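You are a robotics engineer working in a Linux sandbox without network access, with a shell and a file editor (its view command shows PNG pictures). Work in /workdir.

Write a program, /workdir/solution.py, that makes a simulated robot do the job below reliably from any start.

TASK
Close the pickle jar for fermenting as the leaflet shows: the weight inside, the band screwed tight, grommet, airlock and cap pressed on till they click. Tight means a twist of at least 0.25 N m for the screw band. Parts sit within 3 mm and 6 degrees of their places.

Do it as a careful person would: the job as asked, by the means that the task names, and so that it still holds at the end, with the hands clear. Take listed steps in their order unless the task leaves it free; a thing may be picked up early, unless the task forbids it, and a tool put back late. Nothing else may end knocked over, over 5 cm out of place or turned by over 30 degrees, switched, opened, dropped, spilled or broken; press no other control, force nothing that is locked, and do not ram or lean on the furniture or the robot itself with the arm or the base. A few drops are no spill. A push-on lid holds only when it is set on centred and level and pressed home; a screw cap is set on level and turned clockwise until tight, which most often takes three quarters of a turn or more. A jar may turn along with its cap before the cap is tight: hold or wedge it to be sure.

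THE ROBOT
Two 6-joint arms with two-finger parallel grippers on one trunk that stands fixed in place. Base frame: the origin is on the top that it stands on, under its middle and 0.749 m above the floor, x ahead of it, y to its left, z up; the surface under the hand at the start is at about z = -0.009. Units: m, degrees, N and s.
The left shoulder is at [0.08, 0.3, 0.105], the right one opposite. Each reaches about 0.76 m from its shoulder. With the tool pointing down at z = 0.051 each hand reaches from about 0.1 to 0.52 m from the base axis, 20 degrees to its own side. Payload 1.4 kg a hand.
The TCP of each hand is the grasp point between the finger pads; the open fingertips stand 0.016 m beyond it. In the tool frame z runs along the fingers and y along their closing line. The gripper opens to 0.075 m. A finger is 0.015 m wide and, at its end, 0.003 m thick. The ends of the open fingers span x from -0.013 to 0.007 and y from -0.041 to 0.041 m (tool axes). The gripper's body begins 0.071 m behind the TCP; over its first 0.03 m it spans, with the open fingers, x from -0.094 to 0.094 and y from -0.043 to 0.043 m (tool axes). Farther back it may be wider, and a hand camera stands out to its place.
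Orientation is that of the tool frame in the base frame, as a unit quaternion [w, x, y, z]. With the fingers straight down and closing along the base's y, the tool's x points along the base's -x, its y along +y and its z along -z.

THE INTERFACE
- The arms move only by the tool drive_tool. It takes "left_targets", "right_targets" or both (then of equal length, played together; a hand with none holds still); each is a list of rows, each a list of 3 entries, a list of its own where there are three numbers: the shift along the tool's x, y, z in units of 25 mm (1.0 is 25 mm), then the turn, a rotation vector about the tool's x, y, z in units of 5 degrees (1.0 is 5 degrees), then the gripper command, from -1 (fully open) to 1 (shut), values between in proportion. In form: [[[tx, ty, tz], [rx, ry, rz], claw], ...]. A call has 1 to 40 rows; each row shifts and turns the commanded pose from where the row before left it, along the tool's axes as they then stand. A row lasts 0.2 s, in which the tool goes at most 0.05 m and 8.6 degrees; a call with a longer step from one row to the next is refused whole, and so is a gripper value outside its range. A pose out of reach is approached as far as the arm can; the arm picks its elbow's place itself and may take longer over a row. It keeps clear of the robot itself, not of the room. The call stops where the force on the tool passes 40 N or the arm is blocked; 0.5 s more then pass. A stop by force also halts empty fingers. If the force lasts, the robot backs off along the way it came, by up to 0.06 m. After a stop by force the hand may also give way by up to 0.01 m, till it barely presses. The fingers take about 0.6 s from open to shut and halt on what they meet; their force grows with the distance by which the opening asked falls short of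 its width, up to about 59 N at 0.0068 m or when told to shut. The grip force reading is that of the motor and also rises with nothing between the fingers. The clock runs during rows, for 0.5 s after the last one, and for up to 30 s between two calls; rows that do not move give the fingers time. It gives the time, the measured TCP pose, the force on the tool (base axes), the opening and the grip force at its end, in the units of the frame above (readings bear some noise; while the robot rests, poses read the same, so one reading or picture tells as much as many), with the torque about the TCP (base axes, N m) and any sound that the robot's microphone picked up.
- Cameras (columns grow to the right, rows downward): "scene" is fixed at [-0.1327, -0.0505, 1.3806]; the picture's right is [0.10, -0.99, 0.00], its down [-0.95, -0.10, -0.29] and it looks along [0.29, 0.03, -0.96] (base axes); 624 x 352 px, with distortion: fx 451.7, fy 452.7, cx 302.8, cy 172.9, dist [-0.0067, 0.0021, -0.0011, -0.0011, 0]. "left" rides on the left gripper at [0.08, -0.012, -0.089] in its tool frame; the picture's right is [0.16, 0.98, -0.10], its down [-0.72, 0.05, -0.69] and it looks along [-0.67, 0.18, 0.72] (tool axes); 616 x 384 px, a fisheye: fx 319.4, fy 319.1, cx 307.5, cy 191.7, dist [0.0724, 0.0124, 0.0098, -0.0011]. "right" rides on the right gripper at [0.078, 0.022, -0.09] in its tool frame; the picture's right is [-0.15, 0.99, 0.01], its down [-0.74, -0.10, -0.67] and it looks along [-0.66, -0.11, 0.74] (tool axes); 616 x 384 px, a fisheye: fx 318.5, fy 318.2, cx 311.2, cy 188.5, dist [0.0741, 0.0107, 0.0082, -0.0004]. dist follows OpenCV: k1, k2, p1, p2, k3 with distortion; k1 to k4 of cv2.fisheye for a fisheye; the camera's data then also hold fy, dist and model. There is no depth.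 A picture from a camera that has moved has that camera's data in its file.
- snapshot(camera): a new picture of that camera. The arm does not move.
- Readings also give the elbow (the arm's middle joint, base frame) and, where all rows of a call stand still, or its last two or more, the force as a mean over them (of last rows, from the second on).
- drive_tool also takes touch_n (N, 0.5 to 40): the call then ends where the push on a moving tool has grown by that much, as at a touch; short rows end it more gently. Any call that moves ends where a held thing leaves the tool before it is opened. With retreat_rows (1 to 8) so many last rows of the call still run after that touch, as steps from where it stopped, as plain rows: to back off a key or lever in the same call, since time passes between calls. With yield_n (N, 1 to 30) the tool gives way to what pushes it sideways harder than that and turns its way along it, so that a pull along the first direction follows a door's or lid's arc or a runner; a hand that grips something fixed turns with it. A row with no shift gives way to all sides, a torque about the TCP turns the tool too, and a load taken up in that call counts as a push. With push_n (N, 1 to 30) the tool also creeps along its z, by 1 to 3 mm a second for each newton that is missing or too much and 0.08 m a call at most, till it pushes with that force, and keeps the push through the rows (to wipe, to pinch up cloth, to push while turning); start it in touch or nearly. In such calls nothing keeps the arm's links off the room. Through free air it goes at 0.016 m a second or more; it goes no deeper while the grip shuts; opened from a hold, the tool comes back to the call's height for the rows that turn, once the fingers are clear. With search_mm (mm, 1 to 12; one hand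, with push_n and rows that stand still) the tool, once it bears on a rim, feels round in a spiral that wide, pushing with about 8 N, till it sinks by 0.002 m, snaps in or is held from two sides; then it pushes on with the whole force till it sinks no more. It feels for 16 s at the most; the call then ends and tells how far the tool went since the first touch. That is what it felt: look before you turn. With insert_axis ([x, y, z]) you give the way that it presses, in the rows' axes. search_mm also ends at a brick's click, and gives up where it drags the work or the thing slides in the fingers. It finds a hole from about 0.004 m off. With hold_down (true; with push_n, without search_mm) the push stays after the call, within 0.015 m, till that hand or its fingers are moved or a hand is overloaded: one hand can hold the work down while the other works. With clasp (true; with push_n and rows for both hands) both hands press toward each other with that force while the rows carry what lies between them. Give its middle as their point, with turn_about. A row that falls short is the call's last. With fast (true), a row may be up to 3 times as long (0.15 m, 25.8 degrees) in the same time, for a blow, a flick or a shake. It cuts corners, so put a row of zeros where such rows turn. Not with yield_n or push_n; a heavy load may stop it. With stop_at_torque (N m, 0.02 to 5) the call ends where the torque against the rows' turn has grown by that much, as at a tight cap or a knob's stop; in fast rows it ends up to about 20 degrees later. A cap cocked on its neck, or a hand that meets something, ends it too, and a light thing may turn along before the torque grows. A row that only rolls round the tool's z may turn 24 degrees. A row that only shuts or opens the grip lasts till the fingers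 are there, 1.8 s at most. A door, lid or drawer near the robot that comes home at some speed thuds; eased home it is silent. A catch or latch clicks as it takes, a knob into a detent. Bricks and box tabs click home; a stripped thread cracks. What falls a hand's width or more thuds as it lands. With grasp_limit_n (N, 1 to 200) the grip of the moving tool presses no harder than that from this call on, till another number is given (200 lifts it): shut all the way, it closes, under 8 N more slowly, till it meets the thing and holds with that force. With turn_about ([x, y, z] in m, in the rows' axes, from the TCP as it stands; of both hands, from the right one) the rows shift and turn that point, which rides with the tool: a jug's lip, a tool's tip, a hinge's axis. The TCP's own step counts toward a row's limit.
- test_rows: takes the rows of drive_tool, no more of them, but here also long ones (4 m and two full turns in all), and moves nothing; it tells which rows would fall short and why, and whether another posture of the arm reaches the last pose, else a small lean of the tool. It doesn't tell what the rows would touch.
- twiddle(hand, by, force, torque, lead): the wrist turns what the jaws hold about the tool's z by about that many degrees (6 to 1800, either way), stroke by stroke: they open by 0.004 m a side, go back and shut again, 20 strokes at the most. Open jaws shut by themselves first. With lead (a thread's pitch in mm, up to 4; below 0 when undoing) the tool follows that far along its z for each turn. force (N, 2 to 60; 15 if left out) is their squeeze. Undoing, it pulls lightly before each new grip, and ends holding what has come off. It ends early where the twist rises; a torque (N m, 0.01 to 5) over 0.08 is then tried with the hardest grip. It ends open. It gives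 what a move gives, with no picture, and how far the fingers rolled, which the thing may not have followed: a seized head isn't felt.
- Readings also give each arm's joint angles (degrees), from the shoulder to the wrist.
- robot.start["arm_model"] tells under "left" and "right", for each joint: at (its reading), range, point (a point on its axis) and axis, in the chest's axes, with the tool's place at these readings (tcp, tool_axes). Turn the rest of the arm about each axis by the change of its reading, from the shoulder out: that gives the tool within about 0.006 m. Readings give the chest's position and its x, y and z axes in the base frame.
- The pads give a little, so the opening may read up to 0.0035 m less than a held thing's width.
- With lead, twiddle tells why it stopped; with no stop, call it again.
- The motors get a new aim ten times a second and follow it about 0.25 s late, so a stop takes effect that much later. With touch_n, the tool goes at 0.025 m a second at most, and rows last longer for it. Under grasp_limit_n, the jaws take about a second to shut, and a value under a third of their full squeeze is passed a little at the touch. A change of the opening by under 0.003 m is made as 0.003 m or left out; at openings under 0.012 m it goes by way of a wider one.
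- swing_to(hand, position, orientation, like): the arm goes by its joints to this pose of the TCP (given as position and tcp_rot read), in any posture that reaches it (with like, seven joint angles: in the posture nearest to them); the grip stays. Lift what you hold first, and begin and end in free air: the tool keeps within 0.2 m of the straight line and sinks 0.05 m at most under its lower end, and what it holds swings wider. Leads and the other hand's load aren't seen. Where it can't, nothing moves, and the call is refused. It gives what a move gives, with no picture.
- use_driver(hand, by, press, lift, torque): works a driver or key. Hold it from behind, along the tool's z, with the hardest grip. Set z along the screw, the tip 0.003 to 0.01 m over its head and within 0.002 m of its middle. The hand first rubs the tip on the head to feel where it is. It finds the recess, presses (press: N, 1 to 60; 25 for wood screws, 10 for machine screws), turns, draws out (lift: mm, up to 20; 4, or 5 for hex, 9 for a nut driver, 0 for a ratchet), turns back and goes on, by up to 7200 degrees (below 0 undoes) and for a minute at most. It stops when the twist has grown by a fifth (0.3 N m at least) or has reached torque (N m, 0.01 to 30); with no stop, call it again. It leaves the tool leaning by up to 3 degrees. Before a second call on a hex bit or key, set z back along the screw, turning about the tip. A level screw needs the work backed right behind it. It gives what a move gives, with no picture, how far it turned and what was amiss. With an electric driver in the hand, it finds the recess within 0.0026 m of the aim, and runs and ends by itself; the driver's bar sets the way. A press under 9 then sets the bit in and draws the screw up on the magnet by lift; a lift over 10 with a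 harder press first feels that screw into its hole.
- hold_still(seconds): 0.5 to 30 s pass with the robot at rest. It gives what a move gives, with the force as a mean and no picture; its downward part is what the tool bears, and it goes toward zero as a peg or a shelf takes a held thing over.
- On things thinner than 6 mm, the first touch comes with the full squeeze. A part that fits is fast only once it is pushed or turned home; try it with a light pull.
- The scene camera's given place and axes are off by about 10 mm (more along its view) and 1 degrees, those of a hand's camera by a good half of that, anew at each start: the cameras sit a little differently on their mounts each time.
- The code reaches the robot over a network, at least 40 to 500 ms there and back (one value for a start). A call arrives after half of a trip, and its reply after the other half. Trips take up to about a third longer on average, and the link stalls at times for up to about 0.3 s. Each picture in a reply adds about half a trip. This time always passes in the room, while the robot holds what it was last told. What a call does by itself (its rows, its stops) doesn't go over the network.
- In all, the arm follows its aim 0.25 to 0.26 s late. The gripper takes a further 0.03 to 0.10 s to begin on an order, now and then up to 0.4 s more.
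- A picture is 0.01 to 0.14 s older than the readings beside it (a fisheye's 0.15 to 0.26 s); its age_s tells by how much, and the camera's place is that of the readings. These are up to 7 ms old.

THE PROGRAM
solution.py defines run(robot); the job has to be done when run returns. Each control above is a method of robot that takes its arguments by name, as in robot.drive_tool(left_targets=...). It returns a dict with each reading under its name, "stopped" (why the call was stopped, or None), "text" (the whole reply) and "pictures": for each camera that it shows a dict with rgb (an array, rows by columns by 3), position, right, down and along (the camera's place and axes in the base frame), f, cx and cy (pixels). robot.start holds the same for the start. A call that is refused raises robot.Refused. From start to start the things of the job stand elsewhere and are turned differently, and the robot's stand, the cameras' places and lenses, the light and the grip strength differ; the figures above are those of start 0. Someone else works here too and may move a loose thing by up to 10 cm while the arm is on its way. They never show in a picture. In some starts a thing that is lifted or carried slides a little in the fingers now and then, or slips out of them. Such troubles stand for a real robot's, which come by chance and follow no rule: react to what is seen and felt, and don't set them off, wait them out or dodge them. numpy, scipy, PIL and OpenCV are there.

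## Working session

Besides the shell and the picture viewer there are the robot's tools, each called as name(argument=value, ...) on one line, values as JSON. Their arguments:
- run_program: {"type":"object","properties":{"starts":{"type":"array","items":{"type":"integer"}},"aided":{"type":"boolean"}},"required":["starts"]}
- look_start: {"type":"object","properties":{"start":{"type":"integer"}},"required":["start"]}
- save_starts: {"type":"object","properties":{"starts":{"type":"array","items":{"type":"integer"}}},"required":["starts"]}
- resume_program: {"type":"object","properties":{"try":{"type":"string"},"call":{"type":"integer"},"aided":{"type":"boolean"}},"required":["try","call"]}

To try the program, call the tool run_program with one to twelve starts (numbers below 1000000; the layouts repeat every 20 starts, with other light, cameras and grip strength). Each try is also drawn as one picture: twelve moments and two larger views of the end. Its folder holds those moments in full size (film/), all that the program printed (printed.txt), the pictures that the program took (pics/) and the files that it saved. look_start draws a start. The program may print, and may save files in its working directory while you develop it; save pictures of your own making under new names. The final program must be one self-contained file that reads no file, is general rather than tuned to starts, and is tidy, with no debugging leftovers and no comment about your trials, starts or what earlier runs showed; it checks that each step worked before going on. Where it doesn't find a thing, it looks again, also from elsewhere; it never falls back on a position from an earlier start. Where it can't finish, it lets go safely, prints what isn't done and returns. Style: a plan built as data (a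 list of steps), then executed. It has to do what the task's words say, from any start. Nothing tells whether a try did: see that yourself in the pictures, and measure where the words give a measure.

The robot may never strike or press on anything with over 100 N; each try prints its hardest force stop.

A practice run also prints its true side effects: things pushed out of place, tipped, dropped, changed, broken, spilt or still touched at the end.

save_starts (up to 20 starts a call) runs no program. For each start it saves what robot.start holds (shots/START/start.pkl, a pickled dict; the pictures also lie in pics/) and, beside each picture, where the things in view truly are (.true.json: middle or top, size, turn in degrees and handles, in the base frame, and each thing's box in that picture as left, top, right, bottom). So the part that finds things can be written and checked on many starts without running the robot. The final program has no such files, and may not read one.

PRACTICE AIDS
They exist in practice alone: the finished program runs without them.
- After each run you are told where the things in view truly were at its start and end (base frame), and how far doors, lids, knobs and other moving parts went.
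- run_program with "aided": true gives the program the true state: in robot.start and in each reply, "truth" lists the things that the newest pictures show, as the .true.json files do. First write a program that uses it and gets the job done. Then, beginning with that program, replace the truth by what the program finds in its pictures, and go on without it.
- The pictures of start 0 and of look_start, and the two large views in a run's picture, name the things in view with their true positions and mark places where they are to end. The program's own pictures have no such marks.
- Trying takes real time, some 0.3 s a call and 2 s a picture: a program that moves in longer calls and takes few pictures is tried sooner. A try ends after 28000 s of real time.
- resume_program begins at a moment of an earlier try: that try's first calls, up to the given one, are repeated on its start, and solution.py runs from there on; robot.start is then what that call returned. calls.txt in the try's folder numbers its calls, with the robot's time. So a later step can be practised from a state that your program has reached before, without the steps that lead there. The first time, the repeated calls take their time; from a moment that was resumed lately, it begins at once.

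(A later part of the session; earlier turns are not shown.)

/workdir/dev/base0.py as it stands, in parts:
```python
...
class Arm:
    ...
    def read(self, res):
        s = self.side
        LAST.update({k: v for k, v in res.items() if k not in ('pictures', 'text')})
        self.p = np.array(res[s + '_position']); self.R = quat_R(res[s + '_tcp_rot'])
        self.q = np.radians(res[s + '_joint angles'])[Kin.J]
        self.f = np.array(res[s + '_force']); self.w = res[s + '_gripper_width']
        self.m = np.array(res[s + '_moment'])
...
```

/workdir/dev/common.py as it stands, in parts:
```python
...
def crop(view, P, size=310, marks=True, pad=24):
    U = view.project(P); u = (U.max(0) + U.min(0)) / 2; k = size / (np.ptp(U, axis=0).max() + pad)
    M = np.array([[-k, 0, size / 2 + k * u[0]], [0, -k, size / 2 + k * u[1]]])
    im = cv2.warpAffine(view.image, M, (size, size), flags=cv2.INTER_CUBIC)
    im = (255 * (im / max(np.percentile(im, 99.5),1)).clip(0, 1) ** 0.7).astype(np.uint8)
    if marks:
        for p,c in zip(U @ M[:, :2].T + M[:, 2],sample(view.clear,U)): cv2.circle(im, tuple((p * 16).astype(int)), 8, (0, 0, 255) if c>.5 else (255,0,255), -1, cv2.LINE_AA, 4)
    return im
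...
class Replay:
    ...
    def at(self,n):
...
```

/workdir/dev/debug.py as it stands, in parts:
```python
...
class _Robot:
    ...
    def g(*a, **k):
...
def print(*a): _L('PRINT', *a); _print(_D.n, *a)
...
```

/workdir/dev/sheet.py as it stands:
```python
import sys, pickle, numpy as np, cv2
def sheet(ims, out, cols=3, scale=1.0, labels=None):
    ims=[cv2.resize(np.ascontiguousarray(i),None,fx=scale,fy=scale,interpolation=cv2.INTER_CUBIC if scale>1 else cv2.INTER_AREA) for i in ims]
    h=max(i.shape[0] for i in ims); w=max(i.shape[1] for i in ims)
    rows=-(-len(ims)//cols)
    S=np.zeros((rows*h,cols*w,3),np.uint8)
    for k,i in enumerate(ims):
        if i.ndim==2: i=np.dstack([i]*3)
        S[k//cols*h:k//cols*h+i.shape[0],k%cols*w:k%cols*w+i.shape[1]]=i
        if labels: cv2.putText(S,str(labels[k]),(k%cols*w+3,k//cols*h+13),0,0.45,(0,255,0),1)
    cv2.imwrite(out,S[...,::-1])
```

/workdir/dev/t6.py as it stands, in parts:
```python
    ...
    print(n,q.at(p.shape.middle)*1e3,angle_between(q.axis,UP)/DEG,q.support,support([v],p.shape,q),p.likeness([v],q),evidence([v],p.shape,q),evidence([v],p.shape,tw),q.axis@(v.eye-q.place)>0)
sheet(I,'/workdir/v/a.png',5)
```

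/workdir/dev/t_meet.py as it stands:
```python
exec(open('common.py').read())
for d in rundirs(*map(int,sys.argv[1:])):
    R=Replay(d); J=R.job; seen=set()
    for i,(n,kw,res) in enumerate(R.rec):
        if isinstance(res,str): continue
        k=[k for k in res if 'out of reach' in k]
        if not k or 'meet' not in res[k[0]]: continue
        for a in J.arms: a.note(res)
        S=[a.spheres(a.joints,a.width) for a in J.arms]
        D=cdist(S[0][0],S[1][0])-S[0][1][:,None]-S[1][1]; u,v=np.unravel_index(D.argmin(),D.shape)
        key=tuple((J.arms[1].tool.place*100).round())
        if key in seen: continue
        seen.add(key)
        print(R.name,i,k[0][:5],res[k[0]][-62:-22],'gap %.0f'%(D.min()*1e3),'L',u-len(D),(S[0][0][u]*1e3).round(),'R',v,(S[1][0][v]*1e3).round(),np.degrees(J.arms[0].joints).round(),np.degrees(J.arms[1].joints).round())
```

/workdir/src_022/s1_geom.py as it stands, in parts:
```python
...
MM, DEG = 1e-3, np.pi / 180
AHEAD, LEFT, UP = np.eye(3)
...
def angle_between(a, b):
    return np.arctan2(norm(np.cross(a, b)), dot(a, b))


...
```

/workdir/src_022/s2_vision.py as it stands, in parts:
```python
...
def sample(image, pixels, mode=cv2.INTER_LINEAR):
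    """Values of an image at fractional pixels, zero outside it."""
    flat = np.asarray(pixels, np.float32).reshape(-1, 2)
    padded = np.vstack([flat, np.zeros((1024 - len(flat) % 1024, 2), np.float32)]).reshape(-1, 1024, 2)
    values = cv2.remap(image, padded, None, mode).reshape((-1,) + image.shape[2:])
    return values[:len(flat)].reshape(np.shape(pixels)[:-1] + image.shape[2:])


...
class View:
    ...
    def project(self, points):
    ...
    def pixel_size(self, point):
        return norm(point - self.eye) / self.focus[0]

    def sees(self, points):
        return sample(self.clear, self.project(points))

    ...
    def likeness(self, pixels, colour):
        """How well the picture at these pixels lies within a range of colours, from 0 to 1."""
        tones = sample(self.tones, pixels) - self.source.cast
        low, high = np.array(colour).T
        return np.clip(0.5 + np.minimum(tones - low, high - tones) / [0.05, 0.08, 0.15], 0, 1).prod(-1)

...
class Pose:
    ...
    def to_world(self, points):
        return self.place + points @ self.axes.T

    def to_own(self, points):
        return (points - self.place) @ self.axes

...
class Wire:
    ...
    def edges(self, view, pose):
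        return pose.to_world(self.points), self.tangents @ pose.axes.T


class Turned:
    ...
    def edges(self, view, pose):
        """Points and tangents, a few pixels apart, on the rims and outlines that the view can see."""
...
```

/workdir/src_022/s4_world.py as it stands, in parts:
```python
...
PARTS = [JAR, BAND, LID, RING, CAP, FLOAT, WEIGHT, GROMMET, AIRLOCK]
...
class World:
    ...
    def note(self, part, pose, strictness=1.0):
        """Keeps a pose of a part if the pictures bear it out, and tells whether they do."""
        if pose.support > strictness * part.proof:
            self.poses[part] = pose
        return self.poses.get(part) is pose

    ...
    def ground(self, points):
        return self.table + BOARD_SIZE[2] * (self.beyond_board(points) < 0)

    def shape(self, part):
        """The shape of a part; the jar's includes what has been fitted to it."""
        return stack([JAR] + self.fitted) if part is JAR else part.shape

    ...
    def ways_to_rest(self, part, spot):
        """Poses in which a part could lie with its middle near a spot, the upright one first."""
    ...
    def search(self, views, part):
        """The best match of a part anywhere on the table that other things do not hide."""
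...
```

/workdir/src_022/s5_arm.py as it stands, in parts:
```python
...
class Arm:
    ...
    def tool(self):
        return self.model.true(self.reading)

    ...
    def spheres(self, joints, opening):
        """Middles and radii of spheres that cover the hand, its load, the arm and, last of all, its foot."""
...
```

```bash
cd /workdir/dev && python t_meet.py 18 19 20 22; cat > t8.py <<'E'
exec(open('common.py').read())
for s,n in [(61,32),(61,37),(74,32),(74,42),(72,30),(72,40),(79,32),(79,36),(75,265),(78,31),(78,38),(77,83)]:
    R=Replay(22,s); L=[l for l in R.looks if l['n']<n][-1]; R.at(L); J=R.job; W=J.world; res=R.rec[n][2]
    for a in J.arms: a.note(res)
    a=[a for a in J.arms if f'{a.side}_targets' in R.rec[n][1]][0]
    m,r=a.spheres(a.joints,a.width); g=(m[:,2]-r-W.ground(m))[:-1]; i=np.argsort(g)[:3]
    print(s,n,a.side[0],a.force.round(),'incl %.0f'%(angle_between(a.tool.axis,-UP)/DEG),[((a.tool.to_own(m[k])*1e3).round().tolist(),round(r[k]*1e3),round(g[k]*1e3,1)) for k in i])
E
python t8.py | sed 's/np.float64//g'
```

```text
018:26 122 left  rm would meet the other arm; short by 0. gap -51 L -105 [328. 110. 310.] R 9 [324. 114. 306.] [-26.  93. -79.  10.  -8.  16.] [ 49.  45. -10.  -8.  -1.   6.]
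018:26 138 right would meet the robot's body; short by 0. gap 277 L -5 [ 35. 276. 225.] R 4 [216. -19. 167.] [ 44. 114. -78.  -1.   1.  -1.] [  49.  100. -119.   46.   -1.    7.]
019:26 184 right rm would meet the other arm; short by 0. gap 49 L -8 [ -1. 239. 347.] R 92 [ 48. 110. 337.] [ 45. 114. -77.  -1.   1.  -1.] [ 92.  59. -57.   2. -21.   4.]
019:47 62 right rm would meet the other arm; short by 0. gap 28 L -5 [ 36. 276. 226.] R 1 [ 81. 188. 199.] [ 45. 114. -78.  -1.   0.   0.] [ 94.  60. -67.  27. -30. -29.]
019:47 67 right rm would meet the other arm; short by 0. gap 28 L -5 [ 43. 283. 230.] R 1 [ 78. 187. 230.] [ 45. 109. -66.  -8.   0.  -0.] [ 94.  61. -61.  20. -30. -29.]
019:47 90 right rm would meet the other arm; short by 0. gap 32 L -5 [ 44. 285. 230.] R 1 [ 80. 185. 235.] [ 44. 109. -45.  -9.   1.  -0.] [ 94.  61. -59.  18. -30. -29.]
019:47 92 right rm would meet the other arm; short by 0. gap 34 L -6 [ 34. 275. 272.] R 0 [107. 196. 257.] [ 44. 108. -45.  -9.   1.  -0.] [ 94.  61. -59.  16. -30. -29.]
019:47 95 right rm would meet the other arm; short by 0. gap 34 L -6 [ 36. 278. 273.] R 1 [ 81. 182. 248.] [ 43. 107. -38.  -8.   2.  -0.] [ 94.  61. -56.  13. -30. -29.]
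019:47 100 right rm would meet the other arm; short by 0. gap 34 L -6 [ 42. 283. 275.] R 1 [ 81. 183. 261.] [ 44. 105. -30.  -9.   1.  -0.] [ 94.  61. -54.  12. -30. -29.]
019:53 151 right rm would meet the other arm; short by 0. gap 10 L -3 [ 62. 302. 145.] R 1 [130. 259. 171.] [ 45. 114. -77.  -2.  -0.   0.] [ 78.  31. -18.  -1.  24. -79.]
019:53 155 right rm would meet the other arm; short by 0. gap 10 L -4 [ 49. 289. 186.] R 1 [127. 258. 179.] [ 45. 114. -77.  -2.  -0.   0.] [ 78.  31. -18.  -1.  23. -78.]
022:53 143 right  would meet the robot's body; short by 0 gap 38 L -3 [ 57. 327. 148.] R 2 [117. 239. 183.] [ 95.  80. -30.  -3.   0.  -0.] [ 80.  40. -33.  14.  15. -45.]
61 32 r [ 6. -2.  4.] incl 50 [([-72.0, 72.0, -90.0], 29, (13.6)), ([-72.0, 36.0, -90.0], 29, (13.8)), ([-72.0, -0.0, -90.0], 29, (13.9))]
61 37 r [ 3. -2.  4.] incl 50 [([-17.0, 33.0, 1.0], 3, (8.2)), ([-11.0, 32.0, 8.0], 2, (8.5)), ([-6.0, -32.0, 15.0], 2, (8.6))]
74 32 r [ 2. -4.  8.] incl 51 [([-72.0, 0.0, -90.0], 29, (23.2)), ([-72.0, 36.0, -90.0], 29, (23.9)), ([-52.0, -39.0, -50.0], 12, (29.7))]
74 42 l [3. 2. 4.] incl 46 [([-6.0, 14.0, 15.0], 2, (8.6)), ([-11.0, 14.0, 8.0], 2, (8.9)), ([-17.0, 15.0, 1.0], 3, (9.2))]Traceback (most recent call last):
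  File "/workdir/dev/t8.py", line 4, in <module>
    for a in J.arms: a.note(res)
                     ~~~~~~^^^^^
  File "/workdir/src/s5_arm.py", line 47, in note
    axes = Rotation.from_quat(np.roll(reply[f'{self.side}_tcp_rot'], -1)).as_matrix()
                                      ~~~~~^^^^^^^^^^^^^^^^^^^^^^^^
KeyError: 'left_tcp_rot'
```

```bash
cd /workdir/dev && grep -h " 27 .*note" ../runs/022_start*/log.txt | grep False; cat > t9.py <<'E'
exec(open('common.py').read())
r,s,lo,hi,nm=sys.argv[1].split(':'); R=Replay(int(r),s); p=[p for p in PARTS if p.name.split()[-1]==nm][0]
V=[R.at(l) for l in R.looks if int(lo)<=l['n']<=int(hi)]; W=R.job.world; T=V[-1].T; c=np.array(eval(sys.argv[2]))*MM
print(T[nm]['centre'],{k.name:(x.place*1e3).round() for k,x in W.poses.items()})
m=W.match
def match(v,part,g,*a):
    q=m(v,part,g,*a); print((g[0].at(p.shape.middle)*1e3).round(),(q.at(p.shape.middle)*1e3).round(),round(q.support,2)); global VV; VV=v; return q
W.match=match; W.search(V,p); q=match(VV,p,W.ways_to_rest(p,c),.012); g=W.ways_to_rest(p,c)[0]
I=[]
for v in VV:
    if v.sees(g.to_world(p.shape.core)).mean()>.3:
        print(v.L['n'],v.L['side'],round(v.pixel_size(c)*1e3,2),round(p.likeness([v],g),2),np.median(sample(v.tones,v.project(g.to_world(p.shape.core)))-v.source.cast,0)); I.append(crop(v,p.shape.edges(v,q)[0],200,pad=40))
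sheet(I,'/workdir/v/a.png',7)
E
python t9.py 22:74:176:200:lid "[405,83,0]"
```

```text
  27  note vented lid False s0.10 (376 208 12) t3.0 T(414 84 12) t0
[0.414, 0.084, 0.012] {'screw band': array([189.,  40.,  10.]), 'airlock cap': array([ 411., -196.,   11.]), 'airlock float': array([ 256., -213.,   10.]), 'grommet': array([ 155., -116.,    8.]), 'airlock': array([ 336., -125.,   15.]), 'jar': array([319.,  -8.,  11.])}
[ 368. -160.   15.] [ 368. -164.   12.] 0.0
[ 304. -156.   15.] [ 291. -143.   12.] -0.01
[698. 532.   0.] [697. 544.   0.] -0.01
[176. -20.  15.] [170. -20.  29.] -0.01
[372.  48.  15.] [359.  60.  14.] 0.0
[359.  60.  15.] [353.  63.  13.] 0.02
[405.  83.  15.] [407.  82.  15.] 0.7
176 scene 3.38 0.0 [-0.02  0.05 -0.98]
177 left 1.08 0.98 [-0.04  0.1   0.54]
180 left 1.52 0.98 [-0.05  0.1   0.53]
182 left 1.43 0.98 [-0.05  0.1   0.64]
184 left 1.39 0.98 [-0.04  0.1   0.49]
186 left 1.38 0.98 [-0.04  0.1   0.55]
188 left 1.44 0.97 [-0.05  0.1   0.58]
193 right 1.57 0.92 [-0.04  0.1   0.59]
199 right 1.62 0.95 [-0.04  0.09  0.5 ]
```

View /workdir/v/a.png

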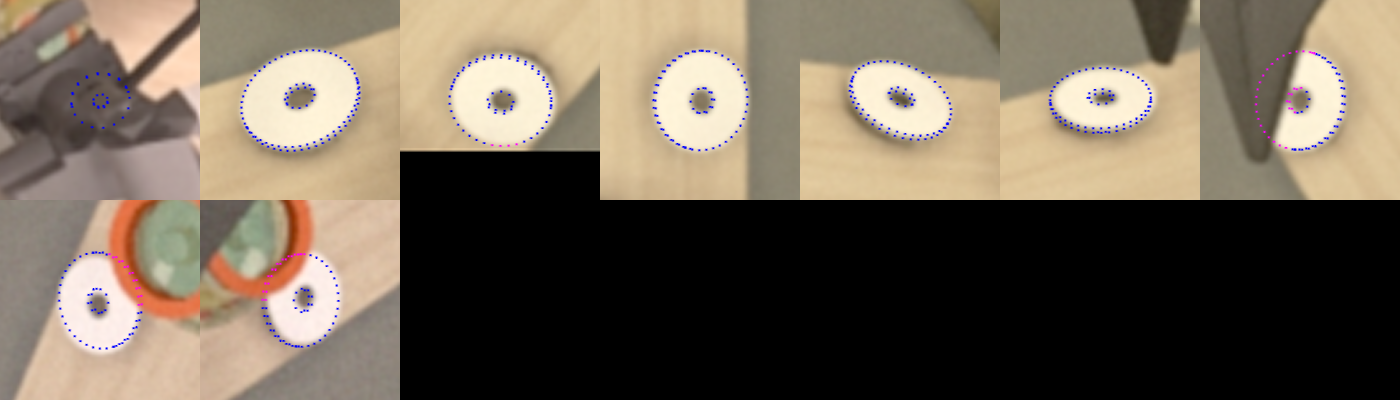

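```bash
cd /workdir; ls; wc -l src/*; cat build.sh; cat src/s1_geom.py src/s2_vision.py
```

```text
build.sh
dev
pics
runs
shots
solution.py
src
src_016
src_018
src_020
src_022
start0
v
   163 src/s1_geom.py
   369 src/s2_vision.py
   201 src/s3_calib.py
   269 src/s4_world.py
   233 src/s5_arm.py
   172 src/s6_cell.py
   272 src/s7_hands.py
   379 src/s8_job.py
  2058 total
#!/bin/sh
cd /workdir; cat src/s[0-9]_*.py > solution.py; [ "$1" = final ] || cat dev/debug.py $1 >> solution.py; python -c "import ast;ast.parse(open('solution.py').read())"; wc -l solution.py
"""Closes a pickle jar for fermenting with a two-armed robot.

The program surveys the table, calibrates both arms against what their cameras see, and then
works through PLAN. Lengths are metres and angles radians, unless a name or comment says otherwise.
"""
from contextlib import contextmanager, suppress
from copy import copy
from dataclasses import dataclass
from itertools import product

import cv2
import numpy as np
from scipy.optimize import least_squares
from scipy.spatial.distance import cdist
from scipy.spatial.transform import Rotation

MM, DEG = 1e-3, np.pi / 180
AHEAD, LEFT, UP = np.eye(3)
FLAT = AHEAD + LEFT
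FULL_OPENING = 0.075


# ---------------------------------------------------------------- geometry

def norm(v):
    return np.linalg.norm(v, axis=-1)


def dot(a, b):
    return (a * b).sum(-1)


def unit(v):
    return v / (norm(v)[..., None] + 1e-12)


def along(amount, direction):
    return np.asarray(amount)[..., None] * direction


def turn(vector):
    """Rotation matrices for rotation vectors."""
    vector = np.asarray(vector, float)
    return Rotation.from_rotvec(vector.reshape(-1, 3)).as_matrix().reshape(vector.shape + (3,))


def about(axis, angle):
    return turn(along(angle, axis))


def turn_vector(matrix):
    return Rotation.from_matrix(matrix).as_rotvec()


def apply(matrix, v):
    return (matrix @ np.asarray(v)[..., None])[..., 0]


def angle_between(a, b):
    return np.arctan2(norm(np.cross(a, b)), dot(a, b))


def swing(a, b):
    """The shortest rotation that takes direction a to direction b."""
    return about(unit(np.cross(a, b)), angle_between(a, b))


def frame(axis):
    """A rotation whose z is the given axis."""
    x = unit(np.cross(LEFT if abs(axis[1]) < 0.9 else AHEAD, axis))
    return np.array([x, np.cross(axis, x), axis]).T


def squared_up(matrix):
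    u, _, vt = np.linalg.svd(matrix)
    return u @ vt


def heading(angle):
    return along(np.cos(angle), AHEAD) + along(np.sin(angle), LEFT)


def bearing(v):
    return np.arctan2(v[..., 1], v[..., 0])


def grid(*axes):
    """All combinations of the given values, one in each row."""
    return np.stack(np.meshgrid(*axes, indexing='ij'), -1).reshape(-1, len(axes)).astype(float)


def spread(limit, step):
    count = int(limit / step + 0.5)
    return np.arange(-count, count + 1) * step


def inclined(slopes, step):
    """Directions that are so many degrees off the vertical, toward headings that are step degrees apart."""
    return np.vstack([np.cos(slope * DEG) * UP + np.sin(slope * DEG) * heading(np.arange(0, 360, step) * DEG)
                      if slope % 180 else np.cos(slope * DEG) * UP for slope in slopes])


def box_distance(points, half):
    """Signed distance to a box around the origin."""
    beyond = abs(points) - half
    return norm(np.maximum(beyond, 0)) + np.minimum(beyond.max(-1), 0)


def hand_axes(yaw, pitch, lean=0.0, roll=0.0):
    """Tool axes for fingers that point down, pitched toward the heading yaw and leant sideways."""
    return (about(UP, yaw) @ about(-LEFT, pitch) @ about(AHEAD, lean)
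            @ np.diag([-1.0, 1.0, -1.0]) @ about(UP, roll))


class Linkage:
    """Closed-form kinematics of an arm: base yaw, three pitch joints, wrist lean and roll."""

    def __init__(self, model, chest):
        used = [0, 1, 3, 4, 5, 6]
        points, axes = np.array(model['point'])[used] + chest, np.array(model['axis'])[used]
        tcp, tool = np.array(model['tcp']) + chest, squared_up(np.array(model['tool_axes']).T)
        wrist = points[5] + axes[5] * dot(points[4] - points[5], axes[5])
        self.base = points[0] * FLAT
        plane = np.array([unit((wrist - self.base) * FLAT), UP]).T
        chain = (np.vstack([points[1:4], wrist]) - self.base) @ plane
        self.shoulder, self.lengths = chain[0], norm(np.diff(chain, axis=0))
        self.wrist = (wrist - tcp) @ tool
        q = self.joints(tcp, tool)
        inward = -heading(q[0] + np.pi / 2)
        own_axes = np.array([UP, inward, inward, inward, np.cross(inward, tool[:, 2]), tool[:, 2]])
        travel = np.radians(np.array(model['range']) - np.array(model['at'])[:, None])[used]
        self.limits = np.sort(q[:, None] + np.sign(dot(own_axes, axes))[:, None] * travel) + [DEG, -DEG]
        self.limits[2, 1] = min(self.limits[2, 1], -12 * DEG)

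    def joints(self, position, axes):
        """Joint angles for tool poses; a pose out of reach gives an elbow beyond its limit."""
        upper, fore, link = self.lengths
        wrist = position + axes @ self.wrist - self.base
        yaw = bearing(wrist)
        local = about(UP, -yaw) @ axes
        pitch = np.arctan2(local[..., 0, 2], -local[..., 2, 2])
        out = norm(wrist * FLAT) - link * np.sin(pitch) - self.shoulder[0]
        up = wrist[..., 2] + link * np.cos(pitch) - self.shoulder[1]
        stretch = (out ** 2 + up ** 2 - upper ** 2 - fore ** 2) / (2 * upper * fore)
        elbow = -np.arccos(np.clip(stretch, -1, 1))
        shoulder = np.arctan2(up, out) - np.arctan2(fore * np.sin(elbow), upper + fore * np.cos(elbow))
        return np.stack([yaw, shoulder, elbow, pitch - shoulder - elbow,
                         np.arcsin(np.clip(local[..., 1, 2], -1, 1)),
                         np.arctan2(local[..., 1, 0], local[..., 1, 1])], -1)

    def skeleton(self, q):
        """Places of shoulder, elbow, wrist pitch joint and wrist centre."""
        out = heading(q[..., 0])
        slopes = np.cumsum(q[..., 1:4], -1) - [0, 0, np.pi / 2]
        points = [self.base + self.shoulder[0] * out + self.shoulder[1] * UP]
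        for i, length in enumerate(self.lengths):
            points.append(points[-1] + length * (along(np.cos(slopes[..., i]), out)
                                                 + along(np.sin(slopes[..., i]), UP)))
        return points

    def pose(self, q):
        axes = hand_axes(q[..., 0], q[..., 1:4].sum(-1), q[..., 4], q[..., 5])
        return self.skeleton(q)[-1] - axes @ self.wrist, axes

# ---------------------------------------------------------------- pictures

def blurred(image, sigma):
    return cv2.GaussianBlur(np.asarray(image, np.float32), (0, 0), sigma)


def sample(image, pixels, mode=cv2.INTER_LINEAR):
    """Values of an image at fractional pixels, zero outside it."""
    flat = np.asarray(pixels, np.float32).reshape(-1, 2)
    padded = np.vstack([flat, np.zeros((1024 - len(flat) % 1024, 2), np.float32)]).reshape(-1, 1024, 2)
    values = cv2.remap(image, padded, None, mode).reshape((-1,) + image.shape[2:])
    return values[:len(flat)].reshape(np.shape(pixels)[:-1] + image.shape[2:])


def grain_of(image):
    """Edge direction as a doubled angle, near unit length on edges of any contrast."""
    smooth = blurred(image, 0.55)
    gx = cv2.Sobel(smooth, cv2.CV_32F, 1, 0, scale=1 / 8)
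    gy = cv2.Sobel(smooth, cv2.CV_32F, 0, 1, scale=1 / 8)
    energy = dot(gx, gx) + dot(gy, gy)
    level = cv2.dilate(energy, np.ones((3, 3))) + 4 * np.median(energy) + 2
    return np.dstack([dot(gx, gx) - dot(gy, gy), 2 * dot(gx, gy)]) / level[..., None]


class View:
    """A picture with its lens and the best known pose of its camera."""

    def __init__(self, picture, source=None):
        self.image = blurred(picture['rgb'], 0.6)
        self.given = Pose(np.array(picture['position'], float),
                          squared_up(np.array([picture['right'], picture['down'], picture['along']]).T))
        self.source, self.arms = source, []
        self.place()
        self.focus = np.array([picture['f'], picture.get('fy', picture['f'])])
        self.centre = np.array([picture['cx'], picture['cy']])
        self.bend = np.array(picture.get('dist', np.zeros(5)), float)
        self.fisheye = picture.get('model') == 'fisheye'
        self.clear = np.zeros(self.image.shape[:2], np.float32)
        self.clear[3:-3, 3:-3] = 1
        red, green, blue = levels = np.moveaxis(np.log(blurred(self.image, 0.6) + 8), -1, 0)
        self.tones = np.dstack([red - green, blue - green, levels.max(0)])
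        self.warmth = blurred(red - blue, 1.0)
        self.grain = grain_of(self.image)
        self.soft_grain = blurred(self.grain, 1.5)

    def place(self):
        camera = self.source.camera(self.given) if self.source else self.given
        self.eye, self.axes = camera.place, camera.axes

    def project(self, points):
        x, y, z = np.moveaxis((points - self.eye) @ self.axes, -1, 0)
        k = self.bend
        if self.fisheye:
            radius = np.hypot(x, y) + 1e-12
            angle = np.arctan2(radius, z)
            s = np.minimum(angle ** 2, 2.5)
            scale = angle * (1 + s * (k[0] + s * (k[1] + s * (k[2] + s * k[3])))) / radius
            return np.stack([x * scale, y * scale], -1) * self.focus + self.centre
        x, y = np.clip([x, y] / np.maximum(z, MM), -2, 2)
        s = x * x + y * y
        scale = 1 + s * (k[0] + s * (k[1] + s * k[4])) + 2 * k[2] * y + 2 * k[3] * x
        return np.stack([x * scale + k[3] * s, y * scale + k[2] * s], -1) * self.focus + self.centre

    def pixel_size(self, point):
        return norm(point - self.eye) / self.focus[0]

    def sees(self, points):
        return sample(self.clear, self.project(points))

    def without(self, *bodies):
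        """This view with what convex bodies take up of it masked; each body is given by its corners."""
        view = copy(self)
        view.clear = self.clear.copy()
        share = np.linspace(0, 1, 7)[:, None, None, None]
        for corners in bodies:
            points = (corners[:, None] * share + corners * (1 - share)).reshape(-1, 3)
            points = points[unit(points - self.eye) @ self.axes[:, 2] > 0.2]
            if len(points):
                hull = cv2.convexHull(self.project(points).round().astype(np.int32))
                cv2.fillConvexPoly(view.clear, hull, 0)
                cv2.polylines(view.clear, [hull], True, 0, 4)
        return view

    def likeness(self, pixels, colour):
        """How well the picture at these pixels lies within a range of colours, from 0 to 1."""
        tones = sample(self.tones, pixels) - self.source.cast
        low, high = np.array(colour).T
        return np.clip(0.5 + np.minimum(tones - low, high - tones) / [0.05, 0.08, 0.15], 0, 1).prod(-1)

    def trace(self, points, tangents):
        """Pixels and picture normals of edge points."""
        pixels = self.project(points)
        return pixels, unit(self.project(points + 1e-4 * tangents) - pixels)[..., ::-1] * [-1, 1]

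    def agreement(self, pixels, normals, soft=False):
        """How well the picture's edges agree with the given ones, from -1 to 1 for each point."""
        x, y = np.moveaxis(normals, -1, 0)
        grain = sample(self.soft_grain if soft else self.grain, pixels)
        return (grain[..., 0] * (x * x - y * y) + grain[..., 1] * 2 * x * y) * sample(self.clear, pixels)

    def nearest_edges(self, pixels, normals, reach):
        """Offsets along the normals to the likeliest edges within reach pixels, and their weights."""
        steps = np.arange(-reach - 1.5, reach + 1.6, 0.5)
        lines = pixels[:, None] + steps[:, None] * normals[:, None]
        sideways = along([-1.5, 0, 1.5], np.ones(2))[:, None, None] * normals[:, None, ::-1] * [-1, 1]
        profile = sample(self.image, lines + sideways, cv2.INTER_CUBIC).mean(0)
        slope, steps = norm(profile[:, 2:] - profile[:, :-2]), steps[2:-2]
        middle = slope[:, 1:-1]
        peaks = (middle >= slope[:, :-2]) & (middle > slope[:, 2:]) & (sample(self.clear, lines[:, 2:-2]) > 0.9)
        merit = peaks * middle / (middle + 10) * np.exp(-(steps / reach) ** 2)
        rows, best = np.arange(len(pixels)), merit.argmax(1)
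        before, top, after = (slope[rows, best + i] for i in range(3))
        offsets = steps[best] + 0.25 * np.clip((before - after) / np.minimum(before - 2 * top + after, -1e-6), -1, 1)
        return offsets, (merit[rows, best] > 0) * top ** 2 / (top ** 2 + 25)


# ---------------------------------------------------------------- fitting shapes to pictures

@dataclass
class Pose:
    """Where a body is, how sure that is, and how well the pictures bear it out."""
    place: np.ndarray
    axes: np.ndarray
    support: float = 0.0
    doubt: np.ndarray = None

    @property
    def axis(self):
        return self.axes[..., 2]

    def at(self, height):
        return self.place + along(height, self.axis)

    def to_world(self, points):
        return self.place + points @ self.axes.T

    def to_own(self, points):
        return (points - self.place) @ self.axes

    def carrying(self, other):
        return Pose(self.to_world(other.place), self.axes @ other.axes, other.support)

    def seen_from(self, other):
        return Pose(other.to_own(self.place), other.axes.T @ self.axes, self.support)

    def shifted(self, shift):
        return Pose(self.place + shift, self.axes, self.support)

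    def turned(self, rotation, centre):
        return Pose(centre + apply(rotation, self.place - centre), rotation @ self.axes, self.support)

    def __getitem__(self, index):
        """One or several out of an array of poses."""
        return Pose(self.place[index], self.axes[index])


def upright(place):
    return Pose(place, np.eye(3))


class Wire:
    """A rigid set of straight edges."""

    def __init__(self, segments, gap):
        points, tangents = [], []
        for a, b in np.asarray(segments):
            share = np.linspace(0, 1, int(norm(b - a) / gap) + 2)[1:-1, None]
            points.append(a + share * (b - a))
            tangents.append(unit(b - a) + 0 * share)
        self.points, self.tangents = np.vstack(points), np.vstack(tangents)

    def edges(self, view, pose):
        return pose.to_world(self.points), self.tangents @ pose.axes.T


class Turned:
    """A body of revolution. Its sections, rims and walls are made of (radius, height) pairs."""

    def __init__(self, sections, rims, walls):
        self.sections, self.rims, self.walls = sections, rims, walls
        corners = np.vstack([*sections, rims, *walls])
        self.radius, self.height = corners.max(0)
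        self.middle = (corners[:, 1].min() + self.height) / 2
        self.toppling = np.arctan2(corners[corners[:, 1] < corners[:, 1].min() + MM, 0].max(), self.middle)
        self.solid = np.zeros((2000, 450), np.uint8)
        for section in sections:
            cv2.fillPoly(self.solid, [np.round(section * 1e4 + [0, 10]).astype(np.int32)], 1)
        self.solid = cv2.erode(self.solid, np.ones((5, 5), np.uint8))
        outer = corners[cv2.convexHull(np.vstack([corners, corners * [-1, 1]]).astype(np.float32),
                                       returnPoints=False).ravel() % len(corners)]
        self.hull = np.vstack([radius * heading(np.arange(16) * np.pi / 8) + height * UP
                               for radius, height in np.unique(outer, axis=0)])
        inner = np.argwhere(self.solid)
        heights, radii = (inner[np.linspace(0, len(inner) - 1, 60).astype(int)] - [10, 0]).T * 1e-4
        self.core = along(radii, heading(np.arange(60) * 2.4)) + along(heights, UP)

    @classmethod
    def from_millimetres(cls, section, rims, walls):
        return cls([np.array(section) * MM], np.array(rims) * MM, np.reshape(walls, (-1, 2, 2)) * MM)

    def distance(self, points):
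        """Signed distance to the cylinders that enclose the body's pieces."""
        across = np.stack([norm(points[..., :2]), points[..., 2]], -1)
        bounds = [(piece[:, 1].min(), *piece.max(0)) for piece in [*self.sections, *self.walls]]
        return np.min([box_distance(across - [0, (low + high) / 2], [radius, (high - low) / 2])
                       for low, radius, high in bounds], 0)

    def hidden(self, points, eye):
        way = points[:, None] + unit(eye - points)[:, None] * np.arange(0.5, 70, 0.8)[:, None] * MM
        rows = np.clip(way[..., 2] * 1e4 + 10.5, 0, 1999).astype(int)
        columns = np.minimum(np.hypot(way[..., 0], way[..., 1]) * 1e4 + 0.5, 449).astype(int)
        return self.solid[rows, columns].any(1)

    def edges(self, view, pose):
        """Points and tangents, a few pixels apart, on the rims and outlines that the view can see."""
        eye = pose.to_own(view.eye)
        step = 3 * min(view.pixel_size(pose.at(np.array([0, self.height]))))
        points, tangents = [], []
        for radius, height in self.rims:
            angles = np.linspace(0, 2 * np.pi, int(np.clip(2 * np.pi * radius / step, 8, 150)), endpoint=False)
            points.append(radius * heading(angles) + height * UP)
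            tangents.append(heading(angles + np.pi / 2))
        for (r0, z0), (r1, z1) in self.walls:
            grazing = (r0 + (r1 - r0) * (eye[2] - z0) / (z1 - z0)) / (norm(eye * FLAT) + 1e-9)
            count = max(1, int(np.hypot(r1 - r0, z1 - z0) / step))
            share = (np.arange(count) + 0.5)[:, None] / count
            for side in (1, -1) if abs(grazing) < 1 else ():
                out = heading(bearing(eye) + side * np.arccos(grazing))
                run = (r1 - r0) * out + (z1 - z0) * UP
                points.append(r0 * out + z0 * UP + share * run)
                tangents.append(unit(run) + 0 * share)
        points, tangents = np.vstack(points), np.vstack(tangents)
        shown = ~self.hidden(points, eye)
        return pose.to_world(points[shown]), tangents[shown] @ pose.axes.T


def support(views, shape, pose):
    """The share of a shape's unhidden edges that the pictures show, less what one direction alone adds."""
    found, shown, directions = [], [], []
    for view in views:
        pixels, normals = view.trace(*shape.edges(view, pose))
        found.append(view.agreement(pixels, normals))
        shown.append(sample(view.clear, pixels))
        directions.append(np.exp(2j * bearing(normals)))
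    total = 1 + sum(max(mask.sum(), 0.3 * len(mask)) for mask in shown)
    share = sum(map(np.sum, found)) / total
    return share - sum(abs((f - share * s) @ d) for f, s, d in zip(found, shown, directions)) / total


def evidence(views, shape, pose):
    """How many of the pictures' edge points a shape explains, less a share of those that it expects in vain."""
    traces = [(view, *view.trace(*shape.edges(view, pose))) for view in views]
    return sum((view.agreement(pixels, normals) - 0.35 * sample(view.clear, pixels)).sum()
               for view, pixels, normals in traces)


def hollowness(views, shape, pose):
    """How much darker than its edge the middle of a shape's foot is, summed over the views that face it."""
    circles = pose.to_world(along([[0.4], [0.85]], shape.radius * heading(np.arange(24) * np.pi / 12)))
    return sum(np.diff(sample(view.tones, view.project(circles))[..., 2].mean(1))[0] - 0.03
               for view in views if pose.to_own(view.eye)[2] < 0 and view.sees(circles).min() > 0.9)


def fit(views, shape, guess, shift=0.01, tilt=4 * DEG, reaches=(4, 3, 2, 2, 2), pivot=0.0):
    """Pulls a shape onto the edges in the pictures.

    It may stray from the guess by about shift and tilt (one number, or one for each of its own
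    axes), turning about the point at height pivot on its axis.
    """
    own = np.kron(np.eye(2), guess.axes)
    prior = own @ np.diag(np.r_[np.ones(3) * shift, np.ones(3) * tilt] ** -2.0) @ own.T
    pose = guess
    for reach in reaches:
        centre = pose.at(pivot)
        stiffness = prior.copy()
        pull = prior @ np.r_[guess.at(pivot) - centre, turn_vector(guess.axes @ pose.axes.T)]
        for view in views:
            points, tangents = shape.edges(view, pose)
            pixels, normals = view.trace(points, tangents)
            offsets, weights = view.nearest_edges(pixels, normals, reach)
            weights = weights / (1 + (offsets / (0.3 * reach)) ** 2)
            slide = dot(view.project(points + 1e-5 * np.eye(3)[:, None]) - pixels, normals).T / 1e-5
            rates = np.hstack([slide, np.cross(points - centre, slide)])
            stiffness += rates.T @ (rates * weights[:, None])
            pull += rates.T @ (weights * offsets)
        step = np.linalg.solve(stiffness, pull)
        axes = turn(step[3:]) @ pose.axes
        pose = Pose(centre + step[:3] - pivot * axes[:, 2], axes)
    return Pose(pose.place, pose.axes, support(views, shape, pose), np.linalg.inv(stiffness))


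def best_shifts(views, shape, pose, shifts, count=3):
    """The few distinct shifts of a pose at which its edges agree best with the pictures."""
    scores, total, marks = np.zeros(len(shifts)), 1, []
    for view in views:
        points, tangents = (values[::2 + len(values) // 300] for values in shape.edges(view, pose))
        normals = view.trace(points, tangents)[1]
        scores += view.agreement(view.project(points + shifts[:, None]), normals, soft=True).sum(1)
        total += len(points)
        marks.append(view.project(pose.place + shifts))
    marks, found = np.hstack(marks), []
    while len(found) < count and scores.max() > -np.inf:
        best = scores.argmax()
        found.append(Pose(pose.place + shifts[best], pose.axes, scores[best] / total))
        scores[norm(marks - marks[best]) < 4] = -np.inf
    return found


def best_of(poses):
    return max(poses, key=lambda pose: pose.support)


def scatter(direction, lengthwise, across=0.0):
    """The covariance of an error that has one size along a direction and another across it."""
    return across ** 2 * np.eye(3) + (lengthwise ** 2 - across ** 2) * np.outer(direction, direction)


def depth_doubt(view, shape, point):
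    """The covariance of a place that is judged by how large a shape looks in one view."""
    return scatter(unit(point - view.eye), 0.25 * MM * norm(point - view.eye) / shape.radius) + scatter(UP, MM, 0.1 * MM)


def sight(view, shape, guesses, reach, tilt, pivot):
    """The best fit of a shape in one view, within reach of the guesses, of which the first is the likeliest."""
    centre = guesses[0].at(pivot)
    ray, step = centre - view.eye, max(1.5 * view.pixel_size(centre), reach / 15)
    steps, depths = spread(reach, step), spread(reach, step * norm(ray) / shape.radius)
    shifts = grid(steps, steps, depths) @ frame(unit(ray)).T
    starts = [start for guess in guesses for start in best_shifts([view], shape, guess, shifts, 2)]
    first, *others = (fit([view], shape, start, 3 * MM, tilt, (3, 2, 2, 2), pivot)
                      for start in guesses[:1] + sorted(starts, key=lambda pose: -pose.support)[:3])
    seen = max([first] + others, key=lambda pose: pose.support * (1 if pose is first else 0.9)
               - min(0.06, angle_between(pose.axis, guesses[0].axis)))
    seen.doubt[:3, :3] += depth_doubt(view, shape, centre)
    return seen


def blend(estimates):
    """The likeliest vector, given (vector, covariance) pairs."""
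    weights = [np.linalg.inv(covariance) for _, covariance in estimates]
    return np.linalg.solve(sum(weights), sum(weight @ vector for weight, (vector, _) in zip(weights, estimates)))


# A finger in the tool's axes, in millimetres, with y counted outward from its pad.
FINGER_OUTLINE = np.array([(-49.0, 2.17, -32.0), (-7.36, -0.09, 15.26), (5.84, 0.59, 17.3),
                           (5.4, 3.17, 14.9), (5.62, 7.64, -11.28), (5.73, 22.98, -48.3)]) * MM
FINGER_SECTIONS = np.array([[(x, y, z) for x in (front, back) for y in (0, thick)] for z, front, back, thick in (
    (16, -7.5, 6, 3), (-11, -31, 7, 7.7), (-49, -64, 9, 24), (-66, -70, 13, 28))]) * MM


def on_finger(points, side, opening):
    return points * [1, side, 1] + side * opening / 2 * LEFT


def camera_mount(view, tool, opening):
    """Where a hand's camera truly sits in the tool's axes, from the outline of the fingers in a view."""
    outlines = [on_finger(FINGER_OUTLINE, side, opening)[::-side] for side in (1, -1)]
    fingers = Wire([pair for line in outlines for pair in zip(line, line[1:])], 3 * MM)
    points, tangents = fingers.edges(view, tool)
    normals = view.trace(points, tangents)[1]
    shade = np.log(blurred(view.image.max(2), 1.2) + 10)
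    shifts = grid(spread(13, 0.8), spread(13, 0.8), spread(20, 2.5)) @ view.axes.T * MM
    pixels = view.project(points + shifts[:, None])
    contrast = np.tanh(3 * (sample(shade, pixels + 2.5 * normals) - sample(shade, pixels - 2.5 * normals)))
    scores = (contrast + view.agreement(pixels, normals, soft=True)).mean(1)
    seen = fit([view], fingers, Pose(tool.place + shifts[scores.argmax()], tool.axes), 4 * MM, 0.6 * DEG)
    return Pose(view.eye, view.axes, seen.support).seen_from(seen)
```

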